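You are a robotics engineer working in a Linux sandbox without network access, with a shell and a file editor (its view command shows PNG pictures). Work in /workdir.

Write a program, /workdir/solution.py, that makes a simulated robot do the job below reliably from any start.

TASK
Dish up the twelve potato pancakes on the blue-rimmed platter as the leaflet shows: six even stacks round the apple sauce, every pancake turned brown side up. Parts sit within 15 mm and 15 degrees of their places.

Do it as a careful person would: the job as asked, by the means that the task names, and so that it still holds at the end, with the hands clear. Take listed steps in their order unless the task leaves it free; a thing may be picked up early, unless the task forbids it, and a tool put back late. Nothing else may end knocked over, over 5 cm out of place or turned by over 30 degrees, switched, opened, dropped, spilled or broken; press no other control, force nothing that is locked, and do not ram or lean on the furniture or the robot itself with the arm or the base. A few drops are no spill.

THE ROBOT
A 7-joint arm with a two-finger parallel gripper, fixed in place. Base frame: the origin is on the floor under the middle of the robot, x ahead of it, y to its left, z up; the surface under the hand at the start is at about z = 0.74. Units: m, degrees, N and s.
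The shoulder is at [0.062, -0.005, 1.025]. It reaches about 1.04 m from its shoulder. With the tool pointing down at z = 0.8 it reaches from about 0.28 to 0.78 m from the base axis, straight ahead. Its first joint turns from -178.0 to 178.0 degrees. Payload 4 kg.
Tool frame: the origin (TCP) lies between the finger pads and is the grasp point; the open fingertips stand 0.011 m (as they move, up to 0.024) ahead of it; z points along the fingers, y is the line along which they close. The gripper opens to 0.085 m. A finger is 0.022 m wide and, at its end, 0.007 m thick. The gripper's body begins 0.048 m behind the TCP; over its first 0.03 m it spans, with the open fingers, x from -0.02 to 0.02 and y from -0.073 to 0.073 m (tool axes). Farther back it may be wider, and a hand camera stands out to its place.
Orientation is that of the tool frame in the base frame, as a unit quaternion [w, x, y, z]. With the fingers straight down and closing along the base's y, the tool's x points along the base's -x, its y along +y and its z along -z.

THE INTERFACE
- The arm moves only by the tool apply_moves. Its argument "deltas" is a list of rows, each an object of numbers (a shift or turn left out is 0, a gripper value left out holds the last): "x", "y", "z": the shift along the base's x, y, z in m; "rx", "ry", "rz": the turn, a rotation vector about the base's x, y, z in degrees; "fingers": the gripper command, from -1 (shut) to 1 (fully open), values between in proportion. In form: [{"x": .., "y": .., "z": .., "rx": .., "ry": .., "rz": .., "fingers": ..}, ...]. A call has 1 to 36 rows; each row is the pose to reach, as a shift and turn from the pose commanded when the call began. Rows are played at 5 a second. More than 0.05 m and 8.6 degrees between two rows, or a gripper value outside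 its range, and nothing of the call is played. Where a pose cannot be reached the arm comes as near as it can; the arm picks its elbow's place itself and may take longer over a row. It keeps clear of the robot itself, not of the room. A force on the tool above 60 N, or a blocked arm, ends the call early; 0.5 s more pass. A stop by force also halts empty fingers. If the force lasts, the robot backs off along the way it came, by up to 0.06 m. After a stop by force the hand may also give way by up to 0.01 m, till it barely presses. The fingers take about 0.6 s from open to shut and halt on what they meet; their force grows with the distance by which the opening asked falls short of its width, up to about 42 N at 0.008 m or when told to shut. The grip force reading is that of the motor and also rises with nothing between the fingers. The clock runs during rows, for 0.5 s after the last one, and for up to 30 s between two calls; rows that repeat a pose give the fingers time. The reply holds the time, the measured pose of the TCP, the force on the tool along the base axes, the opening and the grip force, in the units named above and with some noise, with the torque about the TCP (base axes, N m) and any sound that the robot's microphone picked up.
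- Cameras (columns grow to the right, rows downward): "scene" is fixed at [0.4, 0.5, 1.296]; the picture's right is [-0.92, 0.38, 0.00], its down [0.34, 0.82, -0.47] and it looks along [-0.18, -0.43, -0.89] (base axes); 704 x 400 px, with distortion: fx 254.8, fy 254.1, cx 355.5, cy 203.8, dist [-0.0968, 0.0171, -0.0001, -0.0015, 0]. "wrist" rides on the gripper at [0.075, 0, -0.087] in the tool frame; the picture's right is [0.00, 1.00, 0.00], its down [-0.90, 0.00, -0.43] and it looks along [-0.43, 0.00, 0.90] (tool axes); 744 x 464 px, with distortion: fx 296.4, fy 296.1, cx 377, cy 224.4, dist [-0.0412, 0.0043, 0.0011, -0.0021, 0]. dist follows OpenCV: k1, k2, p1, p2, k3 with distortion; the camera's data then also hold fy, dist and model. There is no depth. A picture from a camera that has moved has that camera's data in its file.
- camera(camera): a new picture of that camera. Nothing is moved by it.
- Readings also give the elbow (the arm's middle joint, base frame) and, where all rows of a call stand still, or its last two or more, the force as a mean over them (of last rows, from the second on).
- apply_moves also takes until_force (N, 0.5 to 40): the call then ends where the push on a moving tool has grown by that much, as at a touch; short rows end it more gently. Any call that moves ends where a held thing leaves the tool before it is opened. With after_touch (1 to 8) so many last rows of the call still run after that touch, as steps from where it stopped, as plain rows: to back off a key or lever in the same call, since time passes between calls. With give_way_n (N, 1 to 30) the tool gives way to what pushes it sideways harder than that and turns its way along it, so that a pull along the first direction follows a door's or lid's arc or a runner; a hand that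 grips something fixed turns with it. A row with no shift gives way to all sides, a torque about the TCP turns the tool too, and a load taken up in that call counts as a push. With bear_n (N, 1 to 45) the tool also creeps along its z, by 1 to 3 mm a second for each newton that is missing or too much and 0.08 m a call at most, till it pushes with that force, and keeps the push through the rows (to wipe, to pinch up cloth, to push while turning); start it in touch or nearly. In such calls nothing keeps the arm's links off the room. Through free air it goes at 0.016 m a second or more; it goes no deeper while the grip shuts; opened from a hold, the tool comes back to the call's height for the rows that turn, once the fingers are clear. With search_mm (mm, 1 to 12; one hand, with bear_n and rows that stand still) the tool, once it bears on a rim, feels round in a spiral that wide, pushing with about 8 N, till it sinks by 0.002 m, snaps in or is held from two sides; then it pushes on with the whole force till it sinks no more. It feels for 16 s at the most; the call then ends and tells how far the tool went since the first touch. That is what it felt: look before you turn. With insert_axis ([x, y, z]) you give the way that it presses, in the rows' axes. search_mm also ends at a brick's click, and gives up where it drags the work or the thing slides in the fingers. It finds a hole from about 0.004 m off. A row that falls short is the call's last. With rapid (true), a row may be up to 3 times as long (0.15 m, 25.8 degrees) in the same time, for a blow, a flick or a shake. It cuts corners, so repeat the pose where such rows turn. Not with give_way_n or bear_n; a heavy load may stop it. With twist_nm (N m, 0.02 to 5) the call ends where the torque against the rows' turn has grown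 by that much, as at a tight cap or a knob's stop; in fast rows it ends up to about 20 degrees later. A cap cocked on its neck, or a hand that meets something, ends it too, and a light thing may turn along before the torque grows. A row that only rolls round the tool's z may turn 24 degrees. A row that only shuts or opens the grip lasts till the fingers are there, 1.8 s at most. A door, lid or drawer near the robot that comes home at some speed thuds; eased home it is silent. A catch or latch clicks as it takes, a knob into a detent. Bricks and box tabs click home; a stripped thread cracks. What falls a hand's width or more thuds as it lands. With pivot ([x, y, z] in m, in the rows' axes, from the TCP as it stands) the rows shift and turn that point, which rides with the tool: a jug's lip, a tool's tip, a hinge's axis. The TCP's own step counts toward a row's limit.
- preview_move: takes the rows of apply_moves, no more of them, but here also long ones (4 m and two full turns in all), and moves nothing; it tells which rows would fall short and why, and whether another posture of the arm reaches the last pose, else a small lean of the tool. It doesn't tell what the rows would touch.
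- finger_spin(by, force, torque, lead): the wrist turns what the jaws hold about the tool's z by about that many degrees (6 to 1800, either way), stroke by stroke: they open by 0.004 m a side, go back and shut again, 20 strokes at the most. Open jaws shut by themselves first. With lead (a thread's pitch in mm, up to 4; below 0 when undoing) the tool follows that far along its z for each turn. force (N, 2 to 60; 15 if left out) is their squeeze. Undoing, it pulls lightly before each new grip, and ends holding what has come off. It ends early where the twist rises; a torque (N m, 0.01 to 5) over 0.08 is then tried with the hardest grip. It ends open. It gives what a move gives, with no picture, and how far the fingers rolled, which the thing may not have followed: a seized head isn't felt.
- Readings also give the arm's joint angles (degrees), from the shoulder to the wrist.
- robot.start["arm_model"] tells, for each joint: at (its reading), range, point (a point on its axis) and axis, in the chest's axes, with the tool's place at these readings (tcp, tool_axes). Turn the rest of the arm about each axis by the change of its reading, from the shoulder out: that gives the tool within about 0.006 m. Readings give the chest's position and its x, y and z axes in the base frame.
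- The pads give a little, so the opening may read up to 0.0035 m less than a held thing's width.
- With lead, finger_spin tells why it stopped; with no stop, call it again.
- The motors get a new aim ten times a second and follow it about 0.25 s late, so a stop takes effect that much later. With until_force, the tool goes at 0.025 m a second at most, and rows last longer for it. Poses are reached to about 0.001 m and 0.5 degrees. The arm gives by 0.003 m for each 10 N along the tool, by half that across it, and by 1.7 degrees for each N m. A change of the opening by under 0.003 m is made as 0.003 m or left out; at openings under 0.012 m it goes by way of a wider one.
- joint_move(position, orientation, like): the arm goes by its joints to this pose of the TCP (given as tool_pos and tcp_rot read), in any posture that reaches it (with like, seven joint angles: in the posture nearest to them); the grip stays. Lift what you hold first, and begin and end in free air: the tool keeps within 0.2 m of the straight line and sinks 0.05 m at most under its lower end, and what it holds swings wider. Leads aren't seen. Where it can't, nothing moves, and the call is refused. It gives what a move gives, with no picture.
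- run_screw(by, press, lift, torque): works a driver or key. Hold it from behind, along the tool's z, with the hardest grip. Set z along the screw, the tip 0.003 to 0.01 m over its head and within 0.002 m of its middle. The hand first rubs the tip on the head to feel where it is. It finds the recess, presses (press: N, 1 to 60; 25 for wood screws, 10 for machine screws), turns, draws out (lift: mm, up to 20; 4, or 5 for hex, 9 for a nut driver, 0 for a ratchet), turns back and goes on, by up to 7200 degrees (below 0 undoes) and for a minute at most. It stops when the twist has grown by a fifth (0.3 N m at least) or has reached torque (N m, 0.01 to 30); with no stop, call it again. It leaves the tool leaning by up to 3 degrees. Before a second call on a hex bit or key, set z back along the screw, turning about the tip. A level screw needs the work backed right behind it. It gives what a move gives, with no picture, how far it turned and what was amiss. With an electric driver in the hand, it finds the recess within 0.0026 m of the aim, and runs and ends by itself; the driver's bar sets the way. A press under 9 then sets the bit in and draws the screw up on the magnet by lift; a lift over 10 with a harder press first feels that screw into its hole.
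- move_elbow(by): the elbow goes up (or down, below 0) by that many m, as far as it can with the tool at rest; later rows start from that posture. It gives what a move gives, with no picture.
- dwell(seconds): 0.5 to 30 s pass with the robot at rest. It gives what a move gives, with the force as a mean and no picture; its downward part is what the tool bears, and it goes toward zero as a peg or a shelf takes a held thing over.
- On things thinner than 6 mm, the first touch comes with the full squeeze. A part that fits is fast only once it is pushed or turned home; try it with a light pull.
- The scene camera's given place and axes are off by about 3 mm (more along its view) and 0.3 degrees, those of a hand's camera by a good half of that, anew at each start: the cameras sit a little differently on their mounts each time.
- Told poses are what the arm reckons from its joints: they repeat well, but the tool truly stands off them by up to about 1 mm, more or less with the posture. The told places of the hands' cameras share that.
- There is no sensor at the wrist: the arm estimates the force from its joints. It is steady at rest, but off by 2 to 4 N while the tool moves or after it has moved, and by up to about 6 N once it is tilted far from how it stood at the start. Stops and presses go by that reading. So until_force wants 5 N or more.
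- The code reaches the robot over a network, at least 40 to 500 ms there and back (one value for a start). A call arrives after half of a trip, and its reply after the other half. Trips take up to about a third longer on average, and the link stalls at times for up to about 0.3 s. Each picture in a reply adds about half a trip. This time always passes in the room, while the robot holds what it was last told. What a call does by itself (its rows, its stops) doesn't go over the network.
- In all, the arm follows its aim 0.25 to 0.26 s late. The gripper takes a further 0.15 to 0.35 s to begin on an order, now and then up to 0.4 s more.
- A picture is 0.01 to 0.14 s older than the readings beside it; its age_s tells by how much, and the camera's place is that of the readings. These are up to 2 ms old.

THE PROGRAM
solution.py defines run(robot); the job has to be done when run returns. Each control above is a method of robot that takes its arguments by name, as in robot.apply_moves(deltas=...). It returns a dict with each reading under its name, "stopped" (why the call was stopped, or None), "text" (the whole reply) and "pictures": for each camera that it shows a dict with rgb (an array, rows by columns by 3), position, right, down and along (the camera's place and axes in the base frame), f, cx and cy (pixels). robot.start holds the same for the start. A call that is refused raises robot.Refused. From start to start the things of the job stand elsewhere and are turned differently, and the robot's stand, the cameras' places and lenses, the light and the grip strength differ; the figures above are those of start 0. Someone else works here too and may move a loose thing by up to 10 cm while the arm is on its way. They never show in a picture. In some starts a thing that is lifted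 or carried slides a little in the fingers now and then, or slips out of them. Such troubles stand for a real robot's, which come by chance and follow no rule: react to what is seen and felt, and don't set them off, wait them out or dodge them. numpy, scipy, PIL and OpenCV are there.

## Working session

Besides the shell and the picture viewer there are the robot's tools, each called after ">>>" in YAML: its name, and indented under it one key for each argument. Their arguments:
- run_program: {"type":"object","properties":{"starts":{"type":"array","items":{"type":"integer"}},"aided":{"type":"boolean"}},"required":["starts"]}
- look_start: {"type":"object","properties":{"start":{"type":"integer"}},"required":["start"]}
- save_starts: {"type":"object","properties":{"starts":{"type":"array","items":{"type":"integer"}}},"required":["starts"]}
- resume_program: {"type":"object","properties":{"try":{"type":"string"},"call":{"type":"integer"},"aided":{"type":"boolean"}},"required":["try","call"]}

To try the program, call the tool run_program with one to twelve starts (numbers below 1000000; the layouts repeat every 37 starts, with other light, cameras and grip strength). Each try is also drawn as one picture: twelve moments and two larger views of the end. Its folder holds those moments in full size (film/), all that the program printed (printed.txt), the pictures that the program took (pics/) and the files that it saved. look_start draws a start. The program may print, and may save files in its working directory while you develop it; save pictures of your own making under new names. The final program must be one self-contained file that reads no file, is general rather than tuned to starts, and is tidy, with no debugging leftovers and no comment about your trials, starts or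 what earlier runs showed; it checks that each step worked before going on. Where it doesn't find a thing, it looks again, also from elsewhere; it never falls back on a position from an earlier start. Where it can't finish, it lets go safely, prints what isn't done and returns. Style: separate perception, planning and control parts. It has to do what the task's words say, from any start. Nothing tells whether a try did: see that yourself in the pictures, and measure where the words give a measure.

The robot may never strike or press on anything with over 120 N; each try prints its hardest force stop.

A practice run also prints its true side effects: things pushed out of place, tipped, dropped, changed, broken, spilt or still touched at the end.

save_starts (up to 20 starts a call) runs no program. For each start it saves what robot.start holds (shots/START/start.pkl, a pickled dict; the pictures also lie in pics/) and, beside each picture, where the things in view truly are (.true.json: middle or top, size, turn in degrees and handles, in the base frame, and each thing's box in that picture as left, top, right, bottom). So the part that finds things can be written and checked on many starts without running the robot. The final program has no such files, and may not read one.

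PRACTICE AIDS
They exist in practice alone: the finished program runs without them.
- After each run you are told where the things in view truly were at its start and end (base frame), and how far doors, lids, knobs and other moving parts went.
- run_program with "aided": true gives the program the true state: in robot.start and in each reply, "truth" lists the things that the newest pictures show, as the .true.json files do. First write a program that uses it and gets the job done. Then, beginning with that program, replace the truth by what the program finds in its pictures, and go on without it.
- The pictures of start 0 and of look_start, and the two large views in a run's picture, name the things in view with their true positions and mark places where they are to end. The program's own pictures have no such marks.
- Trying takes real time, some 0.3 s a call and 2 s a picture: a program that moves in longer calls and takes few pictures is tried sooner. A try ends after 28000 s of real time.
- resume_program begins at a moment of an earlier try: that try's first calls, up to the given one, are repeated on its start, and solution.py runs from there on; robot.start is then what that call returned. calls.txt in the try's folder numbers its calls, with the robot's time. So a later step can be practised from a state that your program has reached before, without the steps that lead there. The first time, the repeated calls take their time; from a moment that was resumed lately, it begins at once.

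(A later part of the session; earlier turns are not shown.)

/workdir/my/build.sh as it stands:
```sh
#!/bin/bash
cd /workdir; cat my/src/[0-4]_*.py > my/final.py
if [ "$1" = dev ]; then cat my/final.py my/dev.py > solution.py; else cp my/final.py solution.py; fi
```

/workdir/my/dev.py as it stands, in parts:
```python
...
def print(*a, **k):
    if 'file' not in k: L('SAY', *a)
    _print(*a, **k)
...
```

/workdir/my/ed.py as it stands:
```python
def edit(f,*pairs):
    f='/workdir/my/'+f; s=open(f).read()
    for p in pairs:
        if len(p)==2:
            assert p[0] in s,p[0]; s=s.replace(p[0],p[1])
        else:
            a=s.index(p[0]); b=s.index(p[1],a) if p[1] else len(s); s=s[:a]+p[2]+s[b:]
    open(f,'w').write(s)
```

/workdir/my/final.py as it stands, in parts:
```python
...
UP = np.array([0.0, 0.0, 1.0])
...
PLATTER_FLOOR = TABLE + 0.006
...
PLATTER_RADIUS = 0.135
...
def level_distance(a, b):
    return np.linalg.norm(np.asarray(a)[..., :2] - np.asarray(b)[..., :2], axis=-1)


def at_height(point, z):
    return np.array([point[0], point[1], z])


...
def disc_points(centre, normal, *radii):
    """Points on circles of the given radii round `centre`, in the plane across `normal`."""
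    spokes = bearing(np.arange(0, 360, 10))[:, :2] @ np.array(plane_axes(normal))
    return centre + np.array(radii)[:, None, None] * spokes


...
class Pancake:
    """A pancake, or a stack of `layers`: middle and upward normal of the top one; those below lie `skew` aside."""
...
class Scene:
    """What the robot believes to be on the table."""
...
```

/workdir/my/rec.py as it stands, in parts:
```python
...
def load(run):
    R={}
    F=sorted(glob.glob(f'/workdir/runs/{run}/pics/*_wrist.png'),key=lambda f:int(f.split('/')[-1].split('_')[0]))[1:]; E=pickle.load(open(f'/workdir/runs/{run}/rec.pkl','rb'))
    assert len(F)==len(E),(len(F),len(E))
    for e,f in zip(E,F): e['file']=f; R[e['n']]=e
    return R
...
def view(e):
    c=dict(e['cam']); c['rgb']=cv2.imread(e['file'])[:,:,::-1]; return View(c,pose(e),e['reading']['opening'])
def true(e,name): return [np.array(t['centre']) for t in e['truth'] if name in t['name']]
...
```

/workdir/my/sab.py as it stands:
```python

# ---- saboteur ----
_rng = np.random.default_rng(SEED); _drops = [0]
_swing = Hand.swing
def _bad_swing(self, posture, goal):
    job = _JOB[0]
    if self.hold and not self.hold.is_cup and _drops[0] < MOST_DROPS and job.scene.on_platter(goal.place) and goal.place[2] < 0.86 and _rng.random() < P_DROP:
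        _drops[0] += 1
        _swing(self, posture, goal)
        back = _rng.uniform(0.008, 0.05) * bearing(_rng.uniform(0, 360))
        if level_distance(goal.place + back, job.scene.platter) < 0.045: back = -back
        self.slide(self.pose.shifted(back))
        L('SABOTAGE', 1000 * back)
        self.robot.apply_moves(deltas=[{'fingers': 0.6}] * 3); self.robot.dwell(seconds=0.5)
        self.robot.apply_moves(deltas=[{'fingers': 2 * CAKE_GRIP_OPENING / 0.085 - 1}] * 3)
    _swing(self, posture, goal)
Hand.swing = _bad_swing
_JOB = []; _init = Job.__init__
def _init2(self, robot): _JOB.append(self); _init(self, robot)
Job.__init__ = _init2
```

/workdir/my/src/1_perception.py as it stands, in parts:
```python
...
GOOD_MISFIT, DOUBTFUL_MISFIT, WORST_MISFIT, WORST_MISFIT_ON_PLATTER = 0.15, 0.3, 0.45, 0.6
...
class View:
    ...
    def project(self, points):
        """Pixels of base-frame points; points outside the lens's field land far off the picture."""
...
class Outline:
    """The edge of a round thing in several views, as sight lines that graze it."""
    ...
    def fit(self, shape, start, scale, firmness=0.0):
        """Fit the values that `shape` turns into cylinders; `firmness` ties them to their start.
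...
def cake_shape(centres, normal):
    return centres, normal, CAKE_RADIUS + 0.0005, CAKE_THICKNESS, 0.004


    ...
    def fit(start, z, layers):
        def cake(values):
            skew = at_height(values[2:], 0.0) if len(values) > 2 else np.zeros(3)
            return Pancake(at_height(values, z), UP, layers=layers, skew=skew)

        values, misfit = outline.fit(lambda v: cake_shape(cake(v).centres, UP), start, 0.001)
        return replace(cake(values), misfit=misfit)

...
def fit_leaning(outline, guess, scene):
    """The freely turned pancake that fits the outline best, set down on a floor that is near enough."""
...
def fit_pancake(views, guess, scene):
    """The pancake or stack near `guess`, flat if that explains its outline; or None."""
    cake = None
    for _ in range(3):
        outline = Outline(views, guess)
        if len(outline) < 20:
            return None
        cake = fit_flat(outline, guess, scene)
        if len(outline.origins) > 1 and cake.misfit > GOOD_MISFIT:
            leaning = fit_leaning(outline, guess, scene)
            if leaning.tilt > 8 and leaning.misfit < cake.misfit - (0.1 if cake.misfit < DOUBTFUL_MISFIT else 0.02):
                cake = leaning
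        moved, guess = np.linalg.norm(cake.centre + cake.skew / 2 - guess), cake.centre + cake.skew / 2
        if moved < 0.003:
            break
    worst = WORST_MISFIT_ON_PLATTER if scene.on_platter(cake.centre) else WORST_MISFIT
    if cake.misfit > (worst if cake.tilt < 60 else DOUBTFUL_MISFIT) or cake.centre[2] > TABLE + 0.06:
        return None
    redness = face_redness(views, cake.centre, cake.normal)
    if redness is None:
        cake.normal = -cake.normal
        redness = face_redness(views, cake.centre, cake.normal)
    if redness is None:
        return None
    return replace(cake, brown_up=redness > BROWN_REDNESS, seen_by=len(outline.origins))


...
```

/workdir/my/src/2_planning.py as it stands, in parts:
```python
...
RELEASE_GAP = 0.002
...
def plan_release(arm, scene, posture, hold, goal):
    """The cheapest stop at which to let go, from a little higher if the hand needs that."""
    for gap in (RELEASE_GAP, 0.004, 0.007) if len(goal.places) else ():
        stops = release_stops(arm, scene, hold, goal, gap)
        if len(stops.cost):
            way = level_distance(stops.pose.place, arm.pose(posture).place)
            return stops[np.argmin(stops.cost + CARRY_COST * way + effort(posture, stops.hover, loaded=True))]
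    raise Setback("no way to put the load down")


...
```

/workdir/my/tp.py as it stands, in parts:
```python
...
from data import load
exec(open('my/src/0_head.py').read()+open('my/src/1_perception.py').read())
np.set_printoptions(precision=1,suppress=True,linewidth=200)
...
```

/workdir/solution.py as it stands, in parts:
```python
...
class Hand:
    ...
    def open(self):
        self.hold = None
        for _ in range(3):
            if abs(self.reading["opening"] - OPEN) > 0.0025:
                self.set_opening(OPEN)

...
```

```bash
cd /workdir && my/build.sh dev && echo 'SEED=None;MOST_DROPS=5;P_DROP=0.4' >> solution.py && cat my/sab.py >> solution.py && python3 -c "import ast;ast.parse(open('solution.py').read())" && Q=1 timeout 500 python3 my/tq.py '011*' '012*' | tail -3
```

```text
455 pairs 0 odd 816 cakes 0 faults
```

>>> run_program:
  starts: [27,29,30,33,34]
  aided: true

```text
start 27: the program ran to its end; ended at 1037 s after 596 calls; force stops 0; side effects: none; picture: runs/017_start27/film.png
truly, at the start (base frame, m): round platter middle [0.437, 0.291, 0.748], turned -44.0 degrees; apple sauce cup middle [0.647, 0.315, 0.76], turned -45.0 degrees; fried potato pancake middle [0.069, 0.479, 0.764], turned 139.0 degrees; fried potato pancake middle [0.148, 0.376, 0.764], turned -2.0 degrees; fried potato pancake middle [0.158, 0.503, 0.764], turned 45.0 degrees; fried potato pancake middle [0.216, 0.435, 0.764], turned 92.0 degrees; fried potato pancake middle [0.272, 0.604, 0.757], turned -39.0 degrees; fried potato pancake middle [0.284, 0.494, 0.764], turned -174.0 degrees; fried potato pancake middle [0.503, 0.055, 0.764], turned -128.0 degrees; fried potato pancake middle [0.652, -0.076, 0.746], turned 131.0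 degrees; fried potato pancake middle [0.572, 0.113, 0.764], turned -34.0 degrees; fried potato pancake middle [0.63, 0.044, 0.764], turned 13.0 degrees; fried potato pancake middle [0.638, 0.191, 0.764], turned -107.0 degrees; fried potato pancake middle [0.732, 0.1, 0.764], turned 147.0 degrees; draining rack middle [0.187, 0.469, 0.749], turned -49.0 degrees; draining rack middle [0.601, 0.079, 0.749], turned -50.0 degrees
truly, at the end (base frame, m): round platter middle [0.437, 0.291, 0.748], turned -44.0 degrees; apple sauce cup middle [0.439, 0.291, 0.766], turned -34.0 degrees; fried potato pancake middle [0.361, 0.261, 0.752], turned 71.0 degrees; fried potato pancake middle [0.361, 0.261, 0.764], turned 128.0 degrees; fried potato pancake middle [0.454, 0.371, 0.764], turned 69.0 degrees; fried potato pancake middle [0.375, 0.345, 0.752], turned 60.0 degrees; fried potato pancake middle [0.452, 0.375, 0.752], turned -157.0 degrees; fried potato pancake middle [0.377, 0.345, 0.764], turned -78.0 degrees; fried potato pancake middle [0.431, 0.212, 0.764], turned 161.0 degrees; fried potato pancake middle [0.501, 0.245, 0.764], turned 170.0 degrees; fried potato pancake middle [0.501, 0.243, 0.752], turned -44.0 degrees; fried potato pancake middle [0.517, 0.327, 0.764], turned 14.0 degrees; fried potato pancake middle [0.514, 0.321, 0.752], turned -84.0 degrees; fried potato pancake middle [0.43, 0.214, 0.752], turned 86.0 degrees; draining rack middle [0.601, 0.079, 0.749], turned -50.0 degrees; draining rack middle [0.187, 0.469, 0.749], turned -49.0 degrees
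Looking again, because the load slipped out of the fingers.
Looking again, because the load slipped out of the fingers.
Looking again, because the load slipped out of the fingers.
Looking again, because the load slipped out of the fingers.
Looking again, because the load slipped out of the fingers.
Looking again, because the load slipped out of the fingers.
Done: six stacks round the apple sauce.
EVAL n 12 worst mm 15 tilts 0 z [0.752, 0.764] cup [2] time 1036.8

start 29: the program ran to its end; ended at 466 s after 288 calls; force stops 0; side effects: none; picture: runs/017_start29/film.png
truly, at the start (base frame, m): round platter middle [0.454, 0.361, 0.748], turned -44.0 degrees; apple sauce cup middle [0.642, 0.392, 0.76], turned -43.0 degrees; fried potato pancake middle [0.078, 0.454, 0.764], turned -70.0 degrees; fried potato pancake middle [0.217, 0.427, 0.764], turned 19.0 degrees; fried potato pancake middle [0.179, 0.549, 0.764], turned 66.0 degrees; fried potato pancake middle [0.287, 0.487, 0.764], turned -20.0 degrees; fried potato pancake middle [0.241, 0.668, 0.764], turned -7.0 degrees; fried potato pancake middle [0.301, 0.586, 0.764], turned -153.0 degrees; fried potato pancake middle [0.533, 0.136, 0.764], turned -122.0 degrees; fried potato pancake middle [0.67, 0.004, 0.746], turned 113.0 degrees; fried potato pancake middle [0.596, 0.2, 0.764], turned -28.0 degrees; fried potato pancake middle [0.66, 0.137, 0.764], turned 19.0 degrees; fried potato pancake middle [0.659, 0.264, 0.764], turned 66.0 degrees; fried potato pancake middle [0.802, 0.172, 0.746], turned 161.0 degrees; draining rack middle [0.628, 0.169, 0.749], turned -44.0 degrees
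truly, at the end (base frame, m): round platter middle [0.454, 0.361, 0.748], turned -44.0 degrees; apple sauce cup middle [0.451, 0.361, 0.766], turned 7.0 degrees; fried potato pancake middle [0.078, 0.454, 0.764], turned -70.0 degrees; fried potato pancake middle [0.217, 0.427, 0.764], turned 19.0 degrees; fried potato pancake middle [0.179, 0.549, 0.764], turned 66.0 degrees; fried potato pancake middle [0.287, 0.487, 0.764], turned -20.0 degrees; fried potato pancake middle [0.241, 0.668, 0.764], turned -7.0 degrees; fried potato pancake middle [0.301, 0.586, 0.764], turned -153.0 degrees; fried potato pancake middle [0.533, 0.136, 0.764], turned -122.0 degrees; fried potato pancake middle [0.67, 0.004, 0.746], turned 113.0 degrees; fried potato pancake middle [0.52, 0.289, 0.755], turned 0.0 degrees; fried potato pancake middle [0.66, 0.137, 0.764], turned 19.0 degrees; fried potato pancake middle [0.659, 0.264, 0.764], turned 66.0 degrees; fried potato pancake middle [0.802, 0.172, 0.746], turned 161.0 degrees; draining rack middle [0.628, 0.169, 0.749], turned -44.0 degrees; draining rack middle [0.219, 0.527, 0.749], turned -28.0 degrees
Looking again, because the load slipped out of the fingers.
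Looking again, because the fingers got no proper grip.
Looking again, because the fingers got no proper grip.
Looking again, because the fingers got no proper grip.
Looking again, because the fingers got no proper grip.
Looking again, because the fingers got no proper grip.
Not done: 0 of 12 pancakes are in their places, brown side up.
EVAL n 12 worst mm 340 tilts 180 z [0.746, 0.755, 0.764] cup [3] time 465.9

start 30: the program ran to its end; ended at 895 s after 496 calls; force stops 0; side effects: none; picture: runs/017_start30/film.png
truly, at the start (base frame, m): round platter middle [0.372, 0.34, 0.748], turned -46.0 degrees; apple sauce cup middle [0.568, 0.4, 0.76], turned -48.0 degrees; fried potato pancake middle [0.079, 0.542, 0.764], turned -31.0 degrees; fried potato pancake middle [0.156, 0.496, 0.764], turned 16.0 degrees; fried potato pancake middle [0.126, 0.619, 0.764], turned 63.0 degrees; fried potato pancake middle [0.203, 0.573, 0.764], turned 110.0 degrees; fried potato pancake middle [0.142, 0.728, 0.764], turned 155.0 degrees; fried potato pancake middle [0.25, 0.65, 0.764], turned -156.0 degrees; fried potato pancake middle [0.49, 0.163, 0.764], turned -124.0 degrees; fried potato pancake middle [0.607, 0.04, 0.746], turned -130.0 degrees; fried potato pancake middle [0.554, 0.226, 0.764], turned -30.0 degrees; fried potato pancake middle [0.617, 0.161, 0.764], turned 17.0 degrees; fried potato pancake middle [0.619, 0.288, 0.764], turned 64.0 degrees; fried potato pancake middle [0.703, 0.193, 0.764], turned -138.0 degrees; draining rack middle [0.586, 0.193, 0.749], turned -46.0 degrees; coarse drum middle [0.473, 0.077, 0.553], turned -135.0 degrees
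truly, at the end (base frame, m): round platter middle [0.372, 0.34, 0.748], turned -46.0 degrees; apple sauce cup middle [0.37, 0.342, 0.766], turned -38.0 degrees; fried potato pancake middle [0.291, 0.33, 0.752], turned -93.0 degrees; fried potato pancake middle [0.321, 0.405, 0.764], turned 150.0 degrees; fried potato pancake middle [0.341, 0.266, 0.764], turned 28.0 degrees; fried potato pancake middle [0.321, 0.404, 0.752], turned 121.0 degrees; fried potato pancake middle [0.401, 0.419, 0.764], turned 127.0 degrees; fried potato pancake middle [0.292, 0.331, 0.764], turned 121.0 degrees; fried potato pancake middle [0.422, 0.278, 0.764], turned 142.0 degrees; fried potato pancake middle [0.341, 0.265, 0.752], turned -63.0 degrees; fried potato pancake middle [0.452, 0.354, 0.752], turned -22.0 degrees; fried potato pancake middle [0.452, 0.354, 0.764], turned 42.0 degrees; fried potato pancake middle [0.423, 0.276, 0.752], turned 95.0 degrees; fried potato pancake middle [0.401, 0.416, 0.752], turned -117.0 degrees; draining rack middle [0.586, 0.193, 0.749], turned -46.0 degrees; pancake platter leaflet middle [0.727, 0.537, 0.873], turned -52.0 degrees
Looking again, because the thing to take is not where it was seen.
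Looking again, because the load slipped out of the fingers.
Looking again, because the load slipped out of the fingers.
Done: six stacks round the apple sauce.
EVAL n 12 worst mm 12 tilts 0 z [0.752, 0.764] cup [3] time 895.2

start 33: the program ran to its end; ended at 1532 s after 810 calls; force stops 0; side effects: none; picture: runs/017_start33/film.png
truly, at the start (base frame, m): round platter middle [0.426, 0.267, 0.748], turned -57.0 degrees; apple sauce cup middle [0.647, 0.315, 0.76], turned -45.0 degrees; fried potato pancake middle [0.042, 0.476, 0.758], turned -67.0 degrees; fried potato pancake middle [0.145, 0.405, 0.764], turned -16.0 degrees; fried potato pancake middle [0.184, 0.526, 0.764], turned 31.0 degrees; fried potato pancake middle [0.225, 0.446, 0.764], turned 78.0 degrees; fried potato pancake middle [0.26, 0.635, 0.757], turned -85.0 degrees; fried potato pancake middle [0.305, 0.487, 0.764], turned 172.0 degrees; fried potato pancake middle [0.523, 0.049, 0.764], turned -123.0 degrees; fried potato pancake middle [0.587, -0.014, 0.764], turned -76.0 degrees; fried potato pancake middle [0.587, 0.113, 0.764], turned -29.0 degrees; fried potato pancake middle [0.651, 0.049, 0.764], turned 18.0 degrees; fried potato pancake middle [0.715, 0.189, 0.76], turned 131.0 degrees; fried potato pancake middle [0.796, 0.061, 0.746], turned -162.0 degrees; draining rack middle [0.204, 0.486, 0.749], turned -63.0 degrees; draining rack middle [0.619, 0.081, 0.749], turned -45.0 degrees
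truly, at the end (base frame, m): round platter middle [0.426, 0.267, 0.748], turned -57.0 degrees; apple sauce cup middle [0.425, 0.269, 0.766], turned -35.0 degrees; fried potato pancake middle [0.368, 0.331, 0.764], turned 23.0 degrees; fried potato pancake middle [0.347, 0.253, 0.764], turned 126.0 degrees; fried potato pancake middle [0.505, 0.282, 0.764], turned 67.0 degrees; fried potato pancake middle [0.372, 0.328, 0.752], turned 51.0 degrees; fried potato pancake middle [0.45, 0.343, 0.752], turned -32.0 degrees; fried potato pancake middle [0.45, 0.344, 0.764], turned 69.0 degrees; fried potato pancake middle [0.475, 0.203, 0.764], turned -59.0 degrees; fried potato pancake middle [0.397, 0.192, 0.752], turned -35.0 degrees; fried potato pancake middle [0.477, 0.204, 0.752], turned -48.0 degrees; fried potato pancake middle [0.505, 0.282, 0.752], turned 24.0 degrees; fried potato pancake middle [0.399, 0.19, 0.764], turned -178.0 degrees; fried potato pancake middle [0.346, 0.254, 0.752], turned 105.0 degrees; draining rack middle [0.618, 0.081, 0.749], turned -45.0 degrees; draining rack middle [0.204, 0.486, 0.749], turned -63.0 degrees
Looking again, because no way to put the load down.
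Looking again, because the load slipped out of the fingers.
Looking again, because the load slipped out of the fingers.
Looking again, because the load slipped out of the fingers.
Looking again, because the load slipped out of the fingers.
Looking again, because the load slipped out of the fingers.
Looking again, because no way to take hold.
Looking again, because no way to take hold.
Looking again, because no way to take hold.
Done: six stacks round the apple sauce.
EVAL n 12 worst mm 11 tilts 0 z [0.752, 0.764] cup [2] time 1531.4

start 34: the program ran to its end; ended at 1232 s after 669 calls; force stops 0; side effects: none; picture: runs/017_start34/film.png
truly, at the start (base frame, m): round platter middle [0.394, 0.287, 0.748], turned 46.0 degrees; apple sauce cup middle [0.598, 0.344, 0.76], turned -35.0 degrees; fried potato pancake middle [0.06, 0.443, 0.764], turned -150.0 degrees; fried potato pancake middle [0.171, 0.37, 0.764], turned 11.0 degrees; fried potato pancake middle [0.152, 0.496, 0.764], turned 58.0 degrees; fried potato pancake middle [0.224, 0.443, 0.764], turned 105.0 degrees; fried potato pancake middle [0.187, 0.595, 0.764], turned 85.0 degrees; fried potato pancake middle [0.277, 0.516, 0.764], turned -161.0 degrees; fried potato pancake middle [0.485, 0.085, 0.764], turned -121.0 degrees; fried potato pancake middle [0.55, 0.023, 0.764], turned -74.0 degrees; fried potato pancake middle [0.547, 0.15, 0.764], turned -27.0 degrees; fried potato pancake middle [0.612, 0.089, 0.764], turned 20.0 degrees; fried potato pancake middle [0.656, 0.258, 0.756], turned 62.0 degrees; fried potato pancake middle [0.721, 0.156, 0.764], turned 42.0 degrees; draining rack middle [0.579, 0.12, 0.749], turned -43.0 degrees
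truly, at the end (base frame, m): round platter middle [0.394, 0.287, 0.748], turned 46.0 degrees; apple sauce cup middle [0.394, 0.286, 0.766], turned -26.0 degrees; fried potato pancake middle [0.321, 0.259, 0.752], turned 92.0 degrees; fried potato pancake middle [0.333, 0.34, 0.764], turned -170.0 degrees; fried potato pancake middle [0.385, 0.208, 0.764], turned 77.0 degrees; fried potato pancake middle [0.331, 0.339, 0.752], turned 63.0 degrees; fried potato pancake middle [0.409, 0.367, 0.764], turned 89.0 degrees; fried potato pancake middle [0.321, 0.258, 0.764], turned -146.0 degrees; fried potato pancake middle [0.461, 0.237, 0.764], turned -44.0 degrees; fried potato pancake middle [0.384, 0.209, 0.752], turned -20.0 degrees; fried potato pancake middle [0.47, 0.316, 0.752], turned -31.0 degrees; fried potato pancake middle [0.47, 0.316, 0.764], turned 24.0 degrees; fried potato pancake middle [0.46, 0.236, 0.752], turned 132.0 degrees; fried potato pancake middle [0.409, 0.368, 0.752], turned -7.0 degrees; draining rack middle [0.579, 0.12, 0.749], turned -43.0 degrees; draining rack middle [0.188, 0.47, 0.749], turned -36.0 degrees
Looking again, because the load slipped out of the fingers.
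Looking again, because the load slipped out of the fingers.
Looking again, because the load slipped out of the fingers.
Looking again, because the load slipped out of the fingers.
Looking again, because the load slipped out of the fingers.
Looking again, because the load slipped out of the fingers.
Done: six stacks round the apple sauce.
EVAL n 12 worst mm 12 tilts 0 z [0.752, 0.764] cup [1] time 1231.9
```

```bash
cd /workdir && grep -n "SAY\|SABOT\|plan_pancake" runs/017_start29/log.txt | cut -c1-150; grep "no proper" -B16 runs/017_start29/log.txt | grep -v "swing\|slide" | cut -c1-190 | head -60
```

```text
57:38 65s plan_pancake hd 90 tilt 0 holdtilt 0 cost 2.4 platter [596.  200.  780.6] (0.3s)
69:48 83s SABOTAGE [ 18.3 -16.6   0. ]
76:54 90s SAY Looking again, because the load slipped out of the fingers.
110:74 118s plan_pancake hd 140 tilt 10 holdtilt -10 cost 2.8 platter [517.8 286.9 782.2] (0.4s)
120:83 136s SAY Looking again, because the fingers got no proper grip.
154:103 165s plan_pancake hd 130 tilt 10 holdtilt -10 cost 2.8 platter [518.  287.7 782.2] (0.4s)
164:112 182s SAY Looking again, because the fingers got no proper grip.
197:132 216s plan_pancake hd 140 tilt 10 holdtilt -10 cost 2.8 platter [516.8 288.5 782.2] (0.4s)
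208:142 241s SAY Looking again, because the fingers got no proper grip.
240:162 270s plan_pancake hd 130 tilt 20 holdtilt -20 cost 2.7 platter [521.4 287.4 783.1] (0.4s)
250:171 288s SAY Looking again, because the fingers got no proper grip.
282:191 317s plan_pancake hd 140 tilt 10 holdtilt -10 cost 2.8 platter [521.  290.7 782.2] (0.4s)
292:200 336s SAY Looking again, because the fingers got no proper grip.
432:288 466s SAY Not done: 0 of 12 pancakes are in their places, brown side up.
433:288 466s SAY EVAL n 12 worst mm 340 tilts 180 z [0.746, 0.755, 0.764] cup [3] time 465.9
74 118s find_food cup [448.9 363.8 766. ] err [-2.1  2.8]
      [520.3 284.9 764. ] L2 B tilt 0 mis 0.14 v2 sk0 err [ 0.3 -0.1  8. ] tilt 8
      [660.7 263.1 764. ] L1 B tilt 0 mis 0.19 v2 sk0 err [ 1.7 -0.9  0. ] tilt 0
      [532.5 133.9 764. ] L1 P tilt 0 mis 0.18 v2 sk0 err [-0.5 -2.1  0. ] tilt 180 (0.1s)
74 118s plan_pancake hd 140 tilt 10 holdtilt -10 cost 2.8 platter [517.8 286.9 782.2] (0.4s)
76 126s   . approach [0.5178, 0.2872, 0.7992] [38 45  0 88 14 45 93] F [-0.8, -1.8, 0.7] op 0.0721 0.0  
77 126s lies_as_believed True (0.0s)
78 130s   . creep [0.5173, 0.2872, 0.7823] [38 47  0 89 14 43 92] F [0.9, -2.0, 0.2] op 0.0721 0.0  
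79 132s   . set_opening [0.5173, 0.2872, 0.7823] [38 47  1 89 14 43 92] F [0.9, -1.9, 0.1] op 0.052 0.0  
80 133s   . grip [0.5173, 0.2872, 0.7823] [38 47  1 89 14 43 92] F [0.8, -1.8, 0.1] op 0.052 0.1  
81 134s   . grip [0.5173, 0.2872, 0.7823] [38 47  1 89 14 43 92] F [0.9, -1.9, 0.0] op 0.052 0.1  
82 135s   . grip [0.5173, 0.2872, 0.7823] [38 47  1 89 14 43 92] F [1.0, -1.8, 0.1] op 0.052 0.0  
83 136s   . grip [0.5173, 0.2872, 0.7823] [38 47  1 89 14 43 92] F [0.9, -1.7, 0.1] op 0.052 0.0  
83 136s SAY Looking again, because the fingers got no proper grip.
--
103 165s find_food cup [449.4 362.8 766. ] err [-1.6  1.8]
      [520.  285.2 764. ] L2 B tilt 0 mis 0.14 v2 sk0 err [0.  0.2 8. ] tilt 8
      [660.7 263.9 764. ] L1 B tilt 0 mis 0.19 v2 sk0 err [ 1.7 -0.1  0. ] tilt 0
      [532.4 134.1 764. ] L1 P tilt 0 mis 0.17 v2 sk0 err [-0.6 -1.9  0. ] tilt 180 (0.2s)
103 165s plan_pancake hd 130 tilt 10 holdtilt -10 cost 2.8 platter [518.  287.7 782.2] (0.4s)
105 172s   . approach [0.5178, 0.2879, 0.8] [37 46 -1 86 15 48 82] F [0.4, -0.1, -1.5] op 0.0721 0.0  
106 172s lies_as_believed True (0.0s)
107 176s   . creep [0.5185, 0.2877, 0.7817] [37 48 -1 86 15 46 82] F [0.4, -1.1, -0.7] op 0.0721 0.1  
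108 178s   . set_opening [0.5185, 0.2878, 0.7817] [37 48 -1 86 15 46 82] F [0.4, -1.1, -0.6] op 0.052 0.1  
109 179s   . grip [0.5185, 0.2878, 0.7817] [37 48 -1 86 15 46 82] F [0.5, -1.1, -0.6] op 0.052 0.2  
110 180s   . grip [0.5185, 0.2878, 0.7817] [37 48 -1 86 15 46 82] F [0.5, -1.1, -0.6] op 0.052 0.1  
111 181s   . grip [0.5185, 0.2878, 0.7817] [37 48 -1 86 15 46 82] F [0.4, -1.1, -0.6] op 0.052 0.0  
112 182s   . grip [0.5186, 0.2877, 0.7817] [37 48 -1 86 15 46 82] F [0.4, -1.0, -0.6] op 0.052 0.1  
112 182s SAY Looking again, because the fingers got no proper grip.
--
132 216s find_food cup [450.1 362.9 766. ] err [-0.9  1.9]
      [519.3 286.5 764. ] L2 B tilt 0 mis 0.14 v2 sk0 err [-0.7  1.5  8. ] tilt 8
      [662.1 265.1 764. ] L1 B tilt 0 mis 0.16 v2 sk0 err [3.1 1.1 0. ] tilt 0 (0.1s)
132 216s plan_pancake hd 140 tilt 10 holdtilt -10 cost 2.8 platter [516.8 288.5 782.2] (0.4s)
135 231s   . approach [0.5174, 0.2884, 0.7992] [38 45  0 88 13 45 93] F [-0.4, -2.5, -0.3] op 0.0721 0.0  
136 231s lies_as_believed True (0.0s)
137 235s   . creep [0.5165, 0.2887, 0.7824] [38 47  1 89 14 43 92] F [-1.2, -0.5, -0.9] op 0.0721 0.0  
138 236s   . set_opening [0.5166, 0.2887, 0.7824] [38 47  1 89 14 43 92] F [-1.2, -0.6, -1.0] op 0.052 0.0  
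139 238s   . grip [0.5165, 0.2888, 0.7824] [38 47  1 89 14 43 92] F [-1.3, -0.4, -1.1] op 0.052 0.1  
140 239s   . grip [0.5166, 0.2888, 0.7824] [38 47  1 89 14 43 92] F [-1.2, -0.7, -0.9] op 0.052 0.1  
141 240s   . grip [0.5166, 0.2887, 0.7824] [38 47  1 89 14 43 92] F [-1.3, -0.5, -0.9] op 0.052 0.1  
142 241s   . grip [0.5166, 0.2888, 0.7824] [38 47  1 89 14 43 92] F [-1.3, -0.5, -0.9] op 0.052 0.0  
142 241s SAY Looking again, because the fingers got no proper grip.
--
158 265s find_food cup [450.7 360.9 766. ] err [-0.3 -0.1]
      [519.6 284.6 764. ] L2 B tilt 0 mis 0.15 v2 sk0 err [-0.4 -0.4  8. ] tilt 8 (0.2s)
162 270s find_food cup [448.5 362.4 766. ] err [-2.5  1.4]
      [522.9 285.6 764. ] L2 B tilt 0 mis 0.14 v2 sk6 err [2.9 0.6 8. ] tilt 8 (0.2s)
162 270s plan_pancake hd 130 tilt 20 holdtilt -20 cost 2.7 platter [521.4 287.4 783.1] (0.4s)
164 278s   . approach [0.5222, 0.2869, 0.7996] [44 48  1 86 25 50 70] F [0.5, -0.6, -1.4] op 0.0721 0.0  
165 278s lies_as_believed True (0.0s)
166 282s   . creep [0.5206, 0.2876, 0.7832] [44 49  2 86 26 48 70] F [0.3, -0.3, -0.4] op 0.0721 0.1  
167 284s   . set_opening [0.5205, 0.2877, 0.7833] [44 49  2 87 26 48 69] F [-0.5, -0.3, -0.2] op 0.052 0.0  
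168 285s   . grip [0.5205, 0.2877, 0.7833] [44 49  2 87 26 48 69] F [-0.4, -0.2, -0.1] op 0.052 0.1  
169 286s   . grip [0.5205, 0.2877, 0.7833] [44 49  2 87 26 48 69] F [-0.6, -0.3, -0.2] op 0.052 0.1  
170 287s   . grip [0.5205, 0.2877, 0.7833] [44 49  2 87 26 48 69] F [-0.4, -0.3, -0.3] op 0.052 0.1  
171 288s   . grip [0.5205, 0.2877, 0.7833] [44 49  2 87 26 48 69] F [-0.4, -0.2, -0.2] op 0.052 0.1  
171 288s SAY Looking again, because the fingers got no proper grip.
--
187 312s find_food cup [450.5 360.9 766. ] err [-0.5 -0.1]
```

```bash
cd /workdir && grep "no way to put" -B32 -A22 runs/017_start33/log.txt | cut -c1-170; grep -n "plan_pancake None" -B9 runs/017_start33/log.txt | grep -v "  \. " | cut -c1-130 | head -12
```

```text
121 241s   . swing [0.3581, 0.2936, 0.9663] [ 46  13   0 108   2  49 -10] F [0.4, -2.2, 1.0] op 0.0721 0.2 dq 1 err [-0.4 -0.4  0.3] 
123 243s   . slide [0.4302, 0.1973, 0.9654] [ 29  13   4 108  -4  49  13] F [1.3, 0.1, 0.8] op 0.0721 0.0  
124 243s find_platter [422.9 266.2 746. ] err [-3.1 -0.8] (0.0s)
124 243s find_food cup [421.7 267.9 766. ] err [-3.3 -1.1]
      [368.5 326.9 752. ] L1 B tilt 0 mis 0.10 v2 sk0 err [-3.5 -1.1  0. ] tilt 0
      [394.3 190.4 752. ] L1 B tilt 0 mis 0.06 v2 sk0 err [-2.7 -1.6  0. ] tilt 0
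      [495.3 279.8 752. ] L1 B tilt 0 mis 0.07 v2 sk0 err [-3.7 -1.2  0. ] tilt 0
      [474.6 202.3 752. ] L1 B tilt 0 mis 0.11 v2 sk0 err [-2.4 -1.7  0. ] tilt 0 (0.2s)
125 247s   . swing [0.1833, 0.6045, 0.9034] [78 39 -2 80  4 47 -9] F [1.6, -0.7, -0.2] op 0.0721 0.2 dq 2 err [-0.4  0.   0.4] 
127 250s   . slide [0.2984, 0.569, 0.9032] [64 39 -5 80  2 46  5] F [1.5, -1.1, 0.9] op 0.0721 0.1  
128 250s find_food cup None
      [257.2 631.6 757.8] L1 B tilt 32 mis 0.05 v2 sk0 err [-1.8 -3.4  0.8] tilt 28
      [181.4 524.2 764. ] L1 P tilt 0 mis 0.12 v1 sk0 err [-2.6 -1.8  0. ] tilt 180 (0.1s)
128 250s plan_pancake hd -65 tilt 2 holdtilt -30 cost 1.1 platter [255.2 636.1 775. ] (0.5s)
129 255s   . swing [0.2839, 0.6099, 0.8697] [ 69  50  -1  62   0  61 -66] F [2.1, -1.5, 2.1] op 0.0721 0.1 dq 1 err [ 0.  -0.4 -0.4] 
130 259s   . swing [0.255, 0.6363, 0.8354] [  74   61    1   44    0   76 -138] F [1.3, -1.0, 1.1] op 0.0721 0.1 dq 1 err [-0.2  0.2  0.2] 
131 262s   . approach [0.2555, 0.6358, 0.7917] [  74   64    1   47    0   70 -139] F [1.7, -0.5, 1.8] op 0.0721 0.1  
132 262s lies_as_believed True (0.0s)
133 266s   . creep [0.2548, 0.6355, 0.7749] [  74   65    1   48    0   69 -139] F [0.8, 0.0, 2.4] op 0.0721 0.1  
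134 268s   . set_opening [0.2548, 0.6347, 0.7736] [  74   65    1   48    0   69 -138] F [0.0, -1.0, 1.5] op 0.0541 0.1  stopped in row 4: the held thing left the tool; t
135 269s   . grip [0.2548, 0.6337, 0.772] [  74   65    1   48    0   69 -139] F [-0.1, -1.3, 1.2] op 0.0532 2.0  
136 270s   . grip [0.255, 0.6346, 0.7735] [  74   65    1   48    0   69 -139] F [0.4, -1.3, 2.4] op 0.0524 1.0  
137 272s   . grip [0.255, 0.6345, 0.7734] [  74   65    1   48    0   69 -139] F [0.3, -1.2, 2.5] op 0.0529 1.3  
138 273s   . grip [0.255, 0.6346, 0.7734] [  74   65    1   48    0   69 -139] F [0.2, -1.2, 2.3] op 0.0529 0.7  
139 274s   . grip [0.255, 0.6345, 0.7734] [  74   65    1   48    0   69 -139] F [0.2, -1.4, 2.4] op 0.0529 1.2  
140 275s   . grip [0.255, 0.6346, 0.7734] [  74   65    1   48    0   69 -139] F [0.3, -1.4, 2.4] op 0.0529 1.0  
141 277s   . slide [0.2546, 0.6349, 0.8357] [  74   61    2   44    0   76 -138] F [0.5, -1.5, 1.2] op 0.0529 1.8  
141 277s plan_release hd 90 cost 3.4 [450.2 347.2 771.3] (0.0s)
142 283s   . swing [0.3743, 0.4984, 0.8263] [ 63  59   0  52   9  81 -53] F [-0.1, -1.1, 1.8] op 0.0524 1.8 dq 0 err [ 0.3 -0.1 -0.1] 
143 288s   . swing [0.4504, 0.3473, 0.8354] [52 58 -1 59 18 87 33] F [-0.5, -0.5, 2.9] op 0.0524 1.5 dq 1 err [0.2 0.1 0.1] 
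144 288s platter_has_moved False (0.0s)
144 288s fit_in_hand [-7.3  0.  -6.4  3. ] true [-5.9 -0.4 -1.1] tilt 6 (0.0s)
144 288s SAY Looking again, because no way to put the load down.
145 296s   . creep [0.4502, 0.3471, 0.7914] [52 62 -1 60 18 83 32] F [2.1, -0.7, 1.5] op 0.0524 1.9  
146 301s   . creep [0.4506, 0.347, 0.7693] [52 63 -1 61 19 81 31] F [1.6, -1.4, 3.3] op 0.0529 1.3  stopped in row 22: the force on the tool changed by as much 
147 303s   . creep [0.4505, 0.347, 0.7693] [52 63 -1 61 19 81 31] F [1.4, -1.4, 3.3] op 0.0529 1.4  stopped in row 4: the force on the tool changed by as much a
148 304s   . set_opening [0.4506, 0.347, 0.7693] [52 63 -1 61 19 81 31] F [1.6, -1.4, 2.7] op 0.0724 0.0  
149 307s   . slide [0.4506, 0.3477, 0.8585] [52 56 -1 58 19 90 33] F [0.7, -1.1, 1.8] op 0.0724 0.2  
150 310s   . swing [0.6025, 0.0245, 1.0829] [ 3 21  1 76 -1 69  1] F [1.4, -1.7, 3.1] op 0.0724 0.0 dq 1 err [ 0.2 -0.5  0.3] 
152 313s   . swing [0.4544, 0.1564, 1.0823] [21  5 -1 96  0 64  0] F [1.5, -0.4, 2.0] op 0.0724 0.1 dq 1 err [-0.3 -0.1 -0.3] 
154 315s   . swing [0.4982, 0.3342, 1.0769] [36 19 -1 81  0 60  0] F [2.2, -0.8, 1.7] op 0.0724 0.0 dq 1 err [ 0.1 -0.8 -0.1] 
156 318s   . swing [0.3153, 0.3197, 1.0824] [47  3 -4 99  0 63  0] F [3.6, -2.7, 1.3] op 0.0724 0.1 dq 4 err [ 0.6  0.3 -0.2] 
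158 320s   . swing [0.2108, 0.4845, 1.0823] [71 16 -2 83  1 66  0] F [1.4, -0.2, 1.0] op 0.0724 0.1 dq 2 err [ 0.4  0.3 -0.3] 
159 320s find_platter [422.4 266.6 746. ] err [-3.6 -0.4] (0.0s)
159 320s find_rack [613.4  79.6 740. ] err  (0.5s)
159 320s find_rack [199.4 484.6 740. ] err [-4.6 -1.4] (0.5s)
159 320s find_food cup [421.2 268.1 766. ] err [-3.8 -0.9]
      [792.6  61.3 746. ] L1 B tilt 0 mis 0.11 v3 sk0 err [-3.4  0.3  0. ] tilt 0
      [646.4  50.1 764. ] L1 P tilt 0 mis 0.16 v4 sk0 err [-3.6  1.1  0. ] tilt 180
      [519.7  49.9 764. ] L1 P tilt 0 mis 0.16 v3 sk0 err [-3.3  0.9  0. ] tilt 180
      [302.  485.4 764. ] L1 P tilt 0 mis 0.15 v4 sk0 err [-3.  -1.6  0. ] tilt 180
      [394.  190.9 752. ] L1 B tilt 0 mis 0.10 v3 sk0 err [-3.  -1.1  0. ] tilt 0
      [368. 327. 752.] L1 B tilt 0 mis 0.11 v3 sk0 err [-4. -1.  0.] tilt 0
      [141.9 402.7 764. ] L1 P tilt 0 mis 0.15 v2 sk0 err [-3.1 -2.3  0. ] tilt 180
      [474.3 202.7 752. ] L1 B tilt 0 mis 0.10 v3 sk0 err [-2.7 -1.3  0. ] tilt 0
779-      [506.1 325.9 753.1] L1 B tilt 19 mis 0.32 v2 sk0 err [-1.9 -0.1 -7.9] tilt 17 (0.9s)
782-544 1043s find_food cup [420.8 266.8 766. ] err [-4.2 -2.2]
783-      [472.9 202.2 764. ] L2 B tilt 0 mis 0.11 v1 sk0 err [-2.1 -0.8  0. ] tilt 0
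784-      [365.9 329.1 764. ] L2 B tilt 0 mis 0.19 v1 sk0 err [-2.1 -1.9  0. ] tilt 0
785-      [447.1 340.6 764. ] L2 B tilt 0 mis 0.20 v2 sk4 err [-2.9 -1.4  0. ] tilt 0
786-      [494.9 279.  752. ] L1 B tilt 0 mis 0.28 v2 sk0 err [-3.1 -2.   0. ] tilt 0
787-      [504.1 324.5 758.9] L1 B tilt 19 mis 0.34 v2 sk0 err [-3.9 -1.5 -2.1] tilt 17 (1.0s)
788:544 1043s plan_pancake None (0.4s)
--
817-      [506.  325.8 753.4] L1 B tilt 20 mis 0.32 v2 sk0 err [-2.  -0.2 -7.6] tilt 17 (1.0s)
820-562 1072s find_food cup [421.1 267.  766. ] err [-3.9 -2. ]
821-      [472.8 202.  764. ] L2 B tilt 0 mis 0.10 v1 sk0 err [-2.2 -1.   0. ] tilt 0
```

```bash
cd /workdir && (Q=1 timeout 280 python3 my/tq.py '016*' '017*' | tail -1) && python3 - <<'E'
import sys; sys.path.insert(0,'my')
from ed import edit
edit('src/1_perception.py',
("""        if len(outline.origins) > 1 and cake.misfit > GOOD_MISFIT:
            leaning = fit_leaning(outline, guess, scene)
            if leaning.tilt > 8 and leaning.misfit < cake.misfit - (0.1 if cake.misfit < DOUBTFUL_MISFIT else 0.02):
                cake = leaning
""","""        on_rim = abs(level_distance(cake.centre, scene.platter) - PLATTER_RADIUS) < 0.043
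        if len(outline.origins) > 1 and (on_rim or cake.misfit > GOOD_MISFIT):
            leaning = fit_leaning(outline, guess, scene)
            least_gain = 0.02 if on_rim or cake.misfit > DOUBTFUL_MISFIT else 0.1
            if leaning.tilt > (3 if on_rim else 8) and leaning.misfit < cake.misfit - least_gain:
                cake = leaning
"""))
edit('src/2_planning.py',("(RELEASE_GAP, 0.004, 0.007) if","(RELEASE_GAP, 0.004, 0.007, 0.011) if"))
E
my/build.sh; timeout 280 python3 my/tq.py '016*' '017*' | cut -c1-170
```

```text
352 pairs 71 odd 789 cakes 22 faults
16_start25 1 x 149 p BAD true z761 tilt 0 nb [] err [ 2.4 -4.5 -4.4] L1 tilt 13 mis 0.07 B v2 sk0
16_start27 2 x 286 p BAD true z758 tilt 14 nb [] err [ 3.7 -1. 3.5] L1 tilt 25 mis 0.05 B v2 sk0
17_start29 3 x 162 c BAD true z756 tilt 8 nb [] err [2.8 0.7 8. ] L2 tilt 0 mis 0.15 B v2 sk6
17_start29 1 x 191 c BAD true z755 tilt 7 nb [] err [ 3.1 2.1 10.1] L1 tilt 5 mis 0.13 B v2 sk0
17_start29 4 x 288 p BAD true z755 tilt 6 nb [] err [-0.4 0.5 9. ] L2 tilt 0 mis 0.10 B v2 sk3
17_start30 1 x 224 p BAD true z752 tilt 0 nb [] err [-1.2 2.1 12. ] L2 tilt 0 mis 0.12 B v2 sk0
17_start33 2 x 598 c BAD true z761 tilt 17 nb [58. 46.] err [-3.5 -2.7 3. ] L2 tilt 0 mis 0.36 B v2 sk0
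17_start34 1 x 377 p BAD true z762 tilt 6 nb [41.] err [2.2 0.1 5.5] L1 tilt 10 mis 0.26 B v2 sk0
17_start34 1 x 412 p BAD true z762 tilt 6 nb [46.] err [1.7 0.7 5.3] L1 tilt 10 mis 0.24 B v2 sk0
352 pairs 71 odd 789 cakes 16 faults
```

```bash
cd /workdir && cat > my/tf.py <<'E'
"""tf.py RUN n x y : all candidate fits for the pancake near (x,y) in the pair ending at n"""
import sys
exec(open('/workdir/my/rec.py').read().split("if __name__")[0])
np.set_printoptions(precision=1,suppress=True,linewidth=200)
run,last=sys.argv[1],int(sys.argv[2]); R=load(run); ns=[k for k in R if k<=last][-2:]; V=[view(R[k]) for k in ns]; e=R[ns[-1]]
pl=[true(R[k],'round platter') for k in R if true(R[k],'round platter')][-1][0]; sc=Scene(platter=at_height(pl,PLATTER_FLOOR))
tiles=[]
for t in e['truth']:
    c=np.array(t['centre'])
    if 'fried' not in t['name'] or level_distance(c,pl)>0.14: continue
    f=fit_pancake(V,at_height(c,0.763),sc)
    if f is None or np.linalg.norm(f.centre-c)<0.005: continue
    print('true',1000*c,t['tilt'],'r',1000*level_distance(c,pl),'got',1000*(f.centre-c),f.layers,f.tilt,f.misfit)
    o=Outline(V,f.centre)
    for L,z in ((1,0.752),(2,0.764),(1,0.758)):
        v,m=o.fit(lambda v:cake_shape(Pancake(at_height(v,z),UP,layers=L).centres,UP),c[:2],0.001); print('  L',L,z,1000*(v-c[:2]),round(m,3))
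    l=fit_leaning(o,f.centre,sc); print('  leaning',1000*(l.centre-c),l.tilt,l.misfit)
    for k,v in zip(ns,V):
        import PIL.Image,glob
        p=v.project(c); im=cv2.imread(glob.glob(f'/workdir/runs/{run}/pics/{k:03d}_wrist.png')[0])
        x,y=map(int,p); tile=cv2.resize(im[max(y-60,0):y+60,max(x-60,0):x+60],(480,480),interpolation=cv2.INTER_CUBIC)
        for dz in (-0.006,0.006):
            q=(v.project(disc_points(c+dz*UP,UP,0.029)[0])-[max(x-60,0),max(y-60,0)]+0.5)*4
            for a in q: cv2.circle(tile,tuple(map(int,a)),1,(255,255,0) if dz>0 else (0,255,0),-1)
        tiles.append(tile)
cv2.imwrite('/workdir/my/'+(sys.argv[3] if len(sys.argv)>3 else 'm')+'.png',np.hstack(tiles))
E
python3 my/tf.py 017_start29 288 a; python3 my/tf.py 017_start30 224 b; python3 -c "
import cv2,numpy as np
cv2.imwrite('my/m.png',np.vstack([cv2.imread('my/a.png')[:,:960],cv2.imread('my/b.png')[:,:960]]))"; grep -v "  \. " runs/017_start30/log.txt | awk '$1>=215 && $1<=250 || /^ /' | grep -A5 "^22[0-9]\|^23[0-9]" | cut -c1-120 | head -40
```

```text
true [520. 289. 755.] 6 r 97.67292357659825 got [-1.   0.7  9. ] 2 0.0 0.10642273400301072
  L 1 0.752 [ 1.8 -2.1] 0.191
  L 2 0.764 [-0.2  0.1] 0.161
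  L 1 0.758 [ 0.5 -0.4] 0.093
  leaning [ 1.5 -1.7 -2.1] 4.417888275152088 0.08106802133883695
true [321. 404. 752.] 0 r 81.83520025025905 got [-1.2  2.1 12. ] 2 0.0 0.11089831592097854
  L 1 0.752 [-2.7  3.2] 0.122
  L 2 0.764 [-1.2  2.2] 0.118
  L 1 0.758 [-1.6  2.4] 0.076
  leaning [-2.6  3.1  0.7] 3.908290558515636 0.06149363625666948
224 383s find_platter [370.5 342.5 746. ] err [-1.5  2.5] (0.0s)
224 383s find_food cup [367.9 343.8 766. ] err [-2.1  1.8]
      [421.9 278.  752. ] L1 B tilt 0 mis 0.12 v2 sk0 err [-1.1  2.   0. ] tilt 0
      [338.5 267.1 752. ] L1 B tilt 0 mis 0.11 v2 sk0 err [-2.5  2.1  0. ] tilt 0
      [451.2 355.9 752. ] L1 B tilt 0 mis 0.13 v2 sk0 err [-0.8  1.9  0. ] tilt 0
      [287.9 332.1 752. ] L1 B tilt 0 mis 0.10 v2 sk0 err [-3.1  2.1  0. ] tilt 0
      [398.9 418.7 752. ] L1 B tilt 0 mis 0.10 v2 sk0 err [-2.1  2.7  0. ] tilt 0
--
228 389s find_food cup None
      [139.2 727.9 764. ] L1 B tilt 0 mis 0.10 v2 sk0 err [-2.8 -0.1  0. ] tilt 0
      [247.6 649.7 764. ] L1 P tilt 0 mis 0.11 v2 sk0 err [-2.4 -0.3  0. ] tilt 180
      [122.6 619.  764. ] L1 P tilt 0 mis 0.21 v2 sk0 err [-3.4  0.   0. ] tilt 180 (0.1s)
228 389s plan_pancake hd 80 tilt 10 holdtilt 10 cost 2.5 platter [138.6 724.7 782.2] (0.3s)
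231 394s lies_as_believed True (0.0s)
236 404s plan_release hd 50 cost 2.1 [397.2 415.9 784.2] (0.0s)
238 407s platter_has_moved False (0.0s)
238 407s fit_in_hand [ 1.3  0.  -1.1  3.8] true [0.3 1.7 1. ] tilt 1 (0.0s)
246 420s find_platter [370.4 342.6 746. ] err [-1.6  2.6] (0.0s)
246 420s find_food cup [367.9 343.9 766. ] err [-2.1  1.9]
      [421.9 278.2 752. ] L1 B tilt 0 mis 0.10 v2 sk0 err [-1.1  2.2  0. ] tilt 0
      [338.6 267.2 752. ] L1 B tilt 0 mis 0.09 v2 sk0 err [-2.4  2.2  0. ] tilt 0
      [451.3 356.  752. ] L1 B tilt 0 mis 0.12 v2 sk0 err [-0.7  2.   0. ] tilt 0Traceback (most recent call last):
  File "/workdir/my/tf.py", line 20, in <module>
    p=v.project(c); im=cv2.imread(glob.glob(f'/workdir/runs/{run}/pics/{k:03d}_wrist.png')[0])
                                  ~~~~~~~~~~~~~~~~~~~~~~~~~~~~~~~~~~~~~~~~~~~~~~~~~~~~~~~~^^^
IndexError: list index out of range
[ WARN:0@0.019] global loadsave.cpp:275 findDecoder imread_('my/b.png'): can't open/read file: check file path/integrity
Traceback (most recent call last):
  File "<string>", line 3, in <module>
    cv2.imwrite('my/m.png',np.vstack([cv2.imread('my/a.png')[:,:960],cv2.imread('my/b.png')[:,:960]]))
                                                                     ~~~~~~~~~~~~~~~~~~~~~~^^^^^^^^
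TypeError: 'NoneType' object is not subscriptable
```

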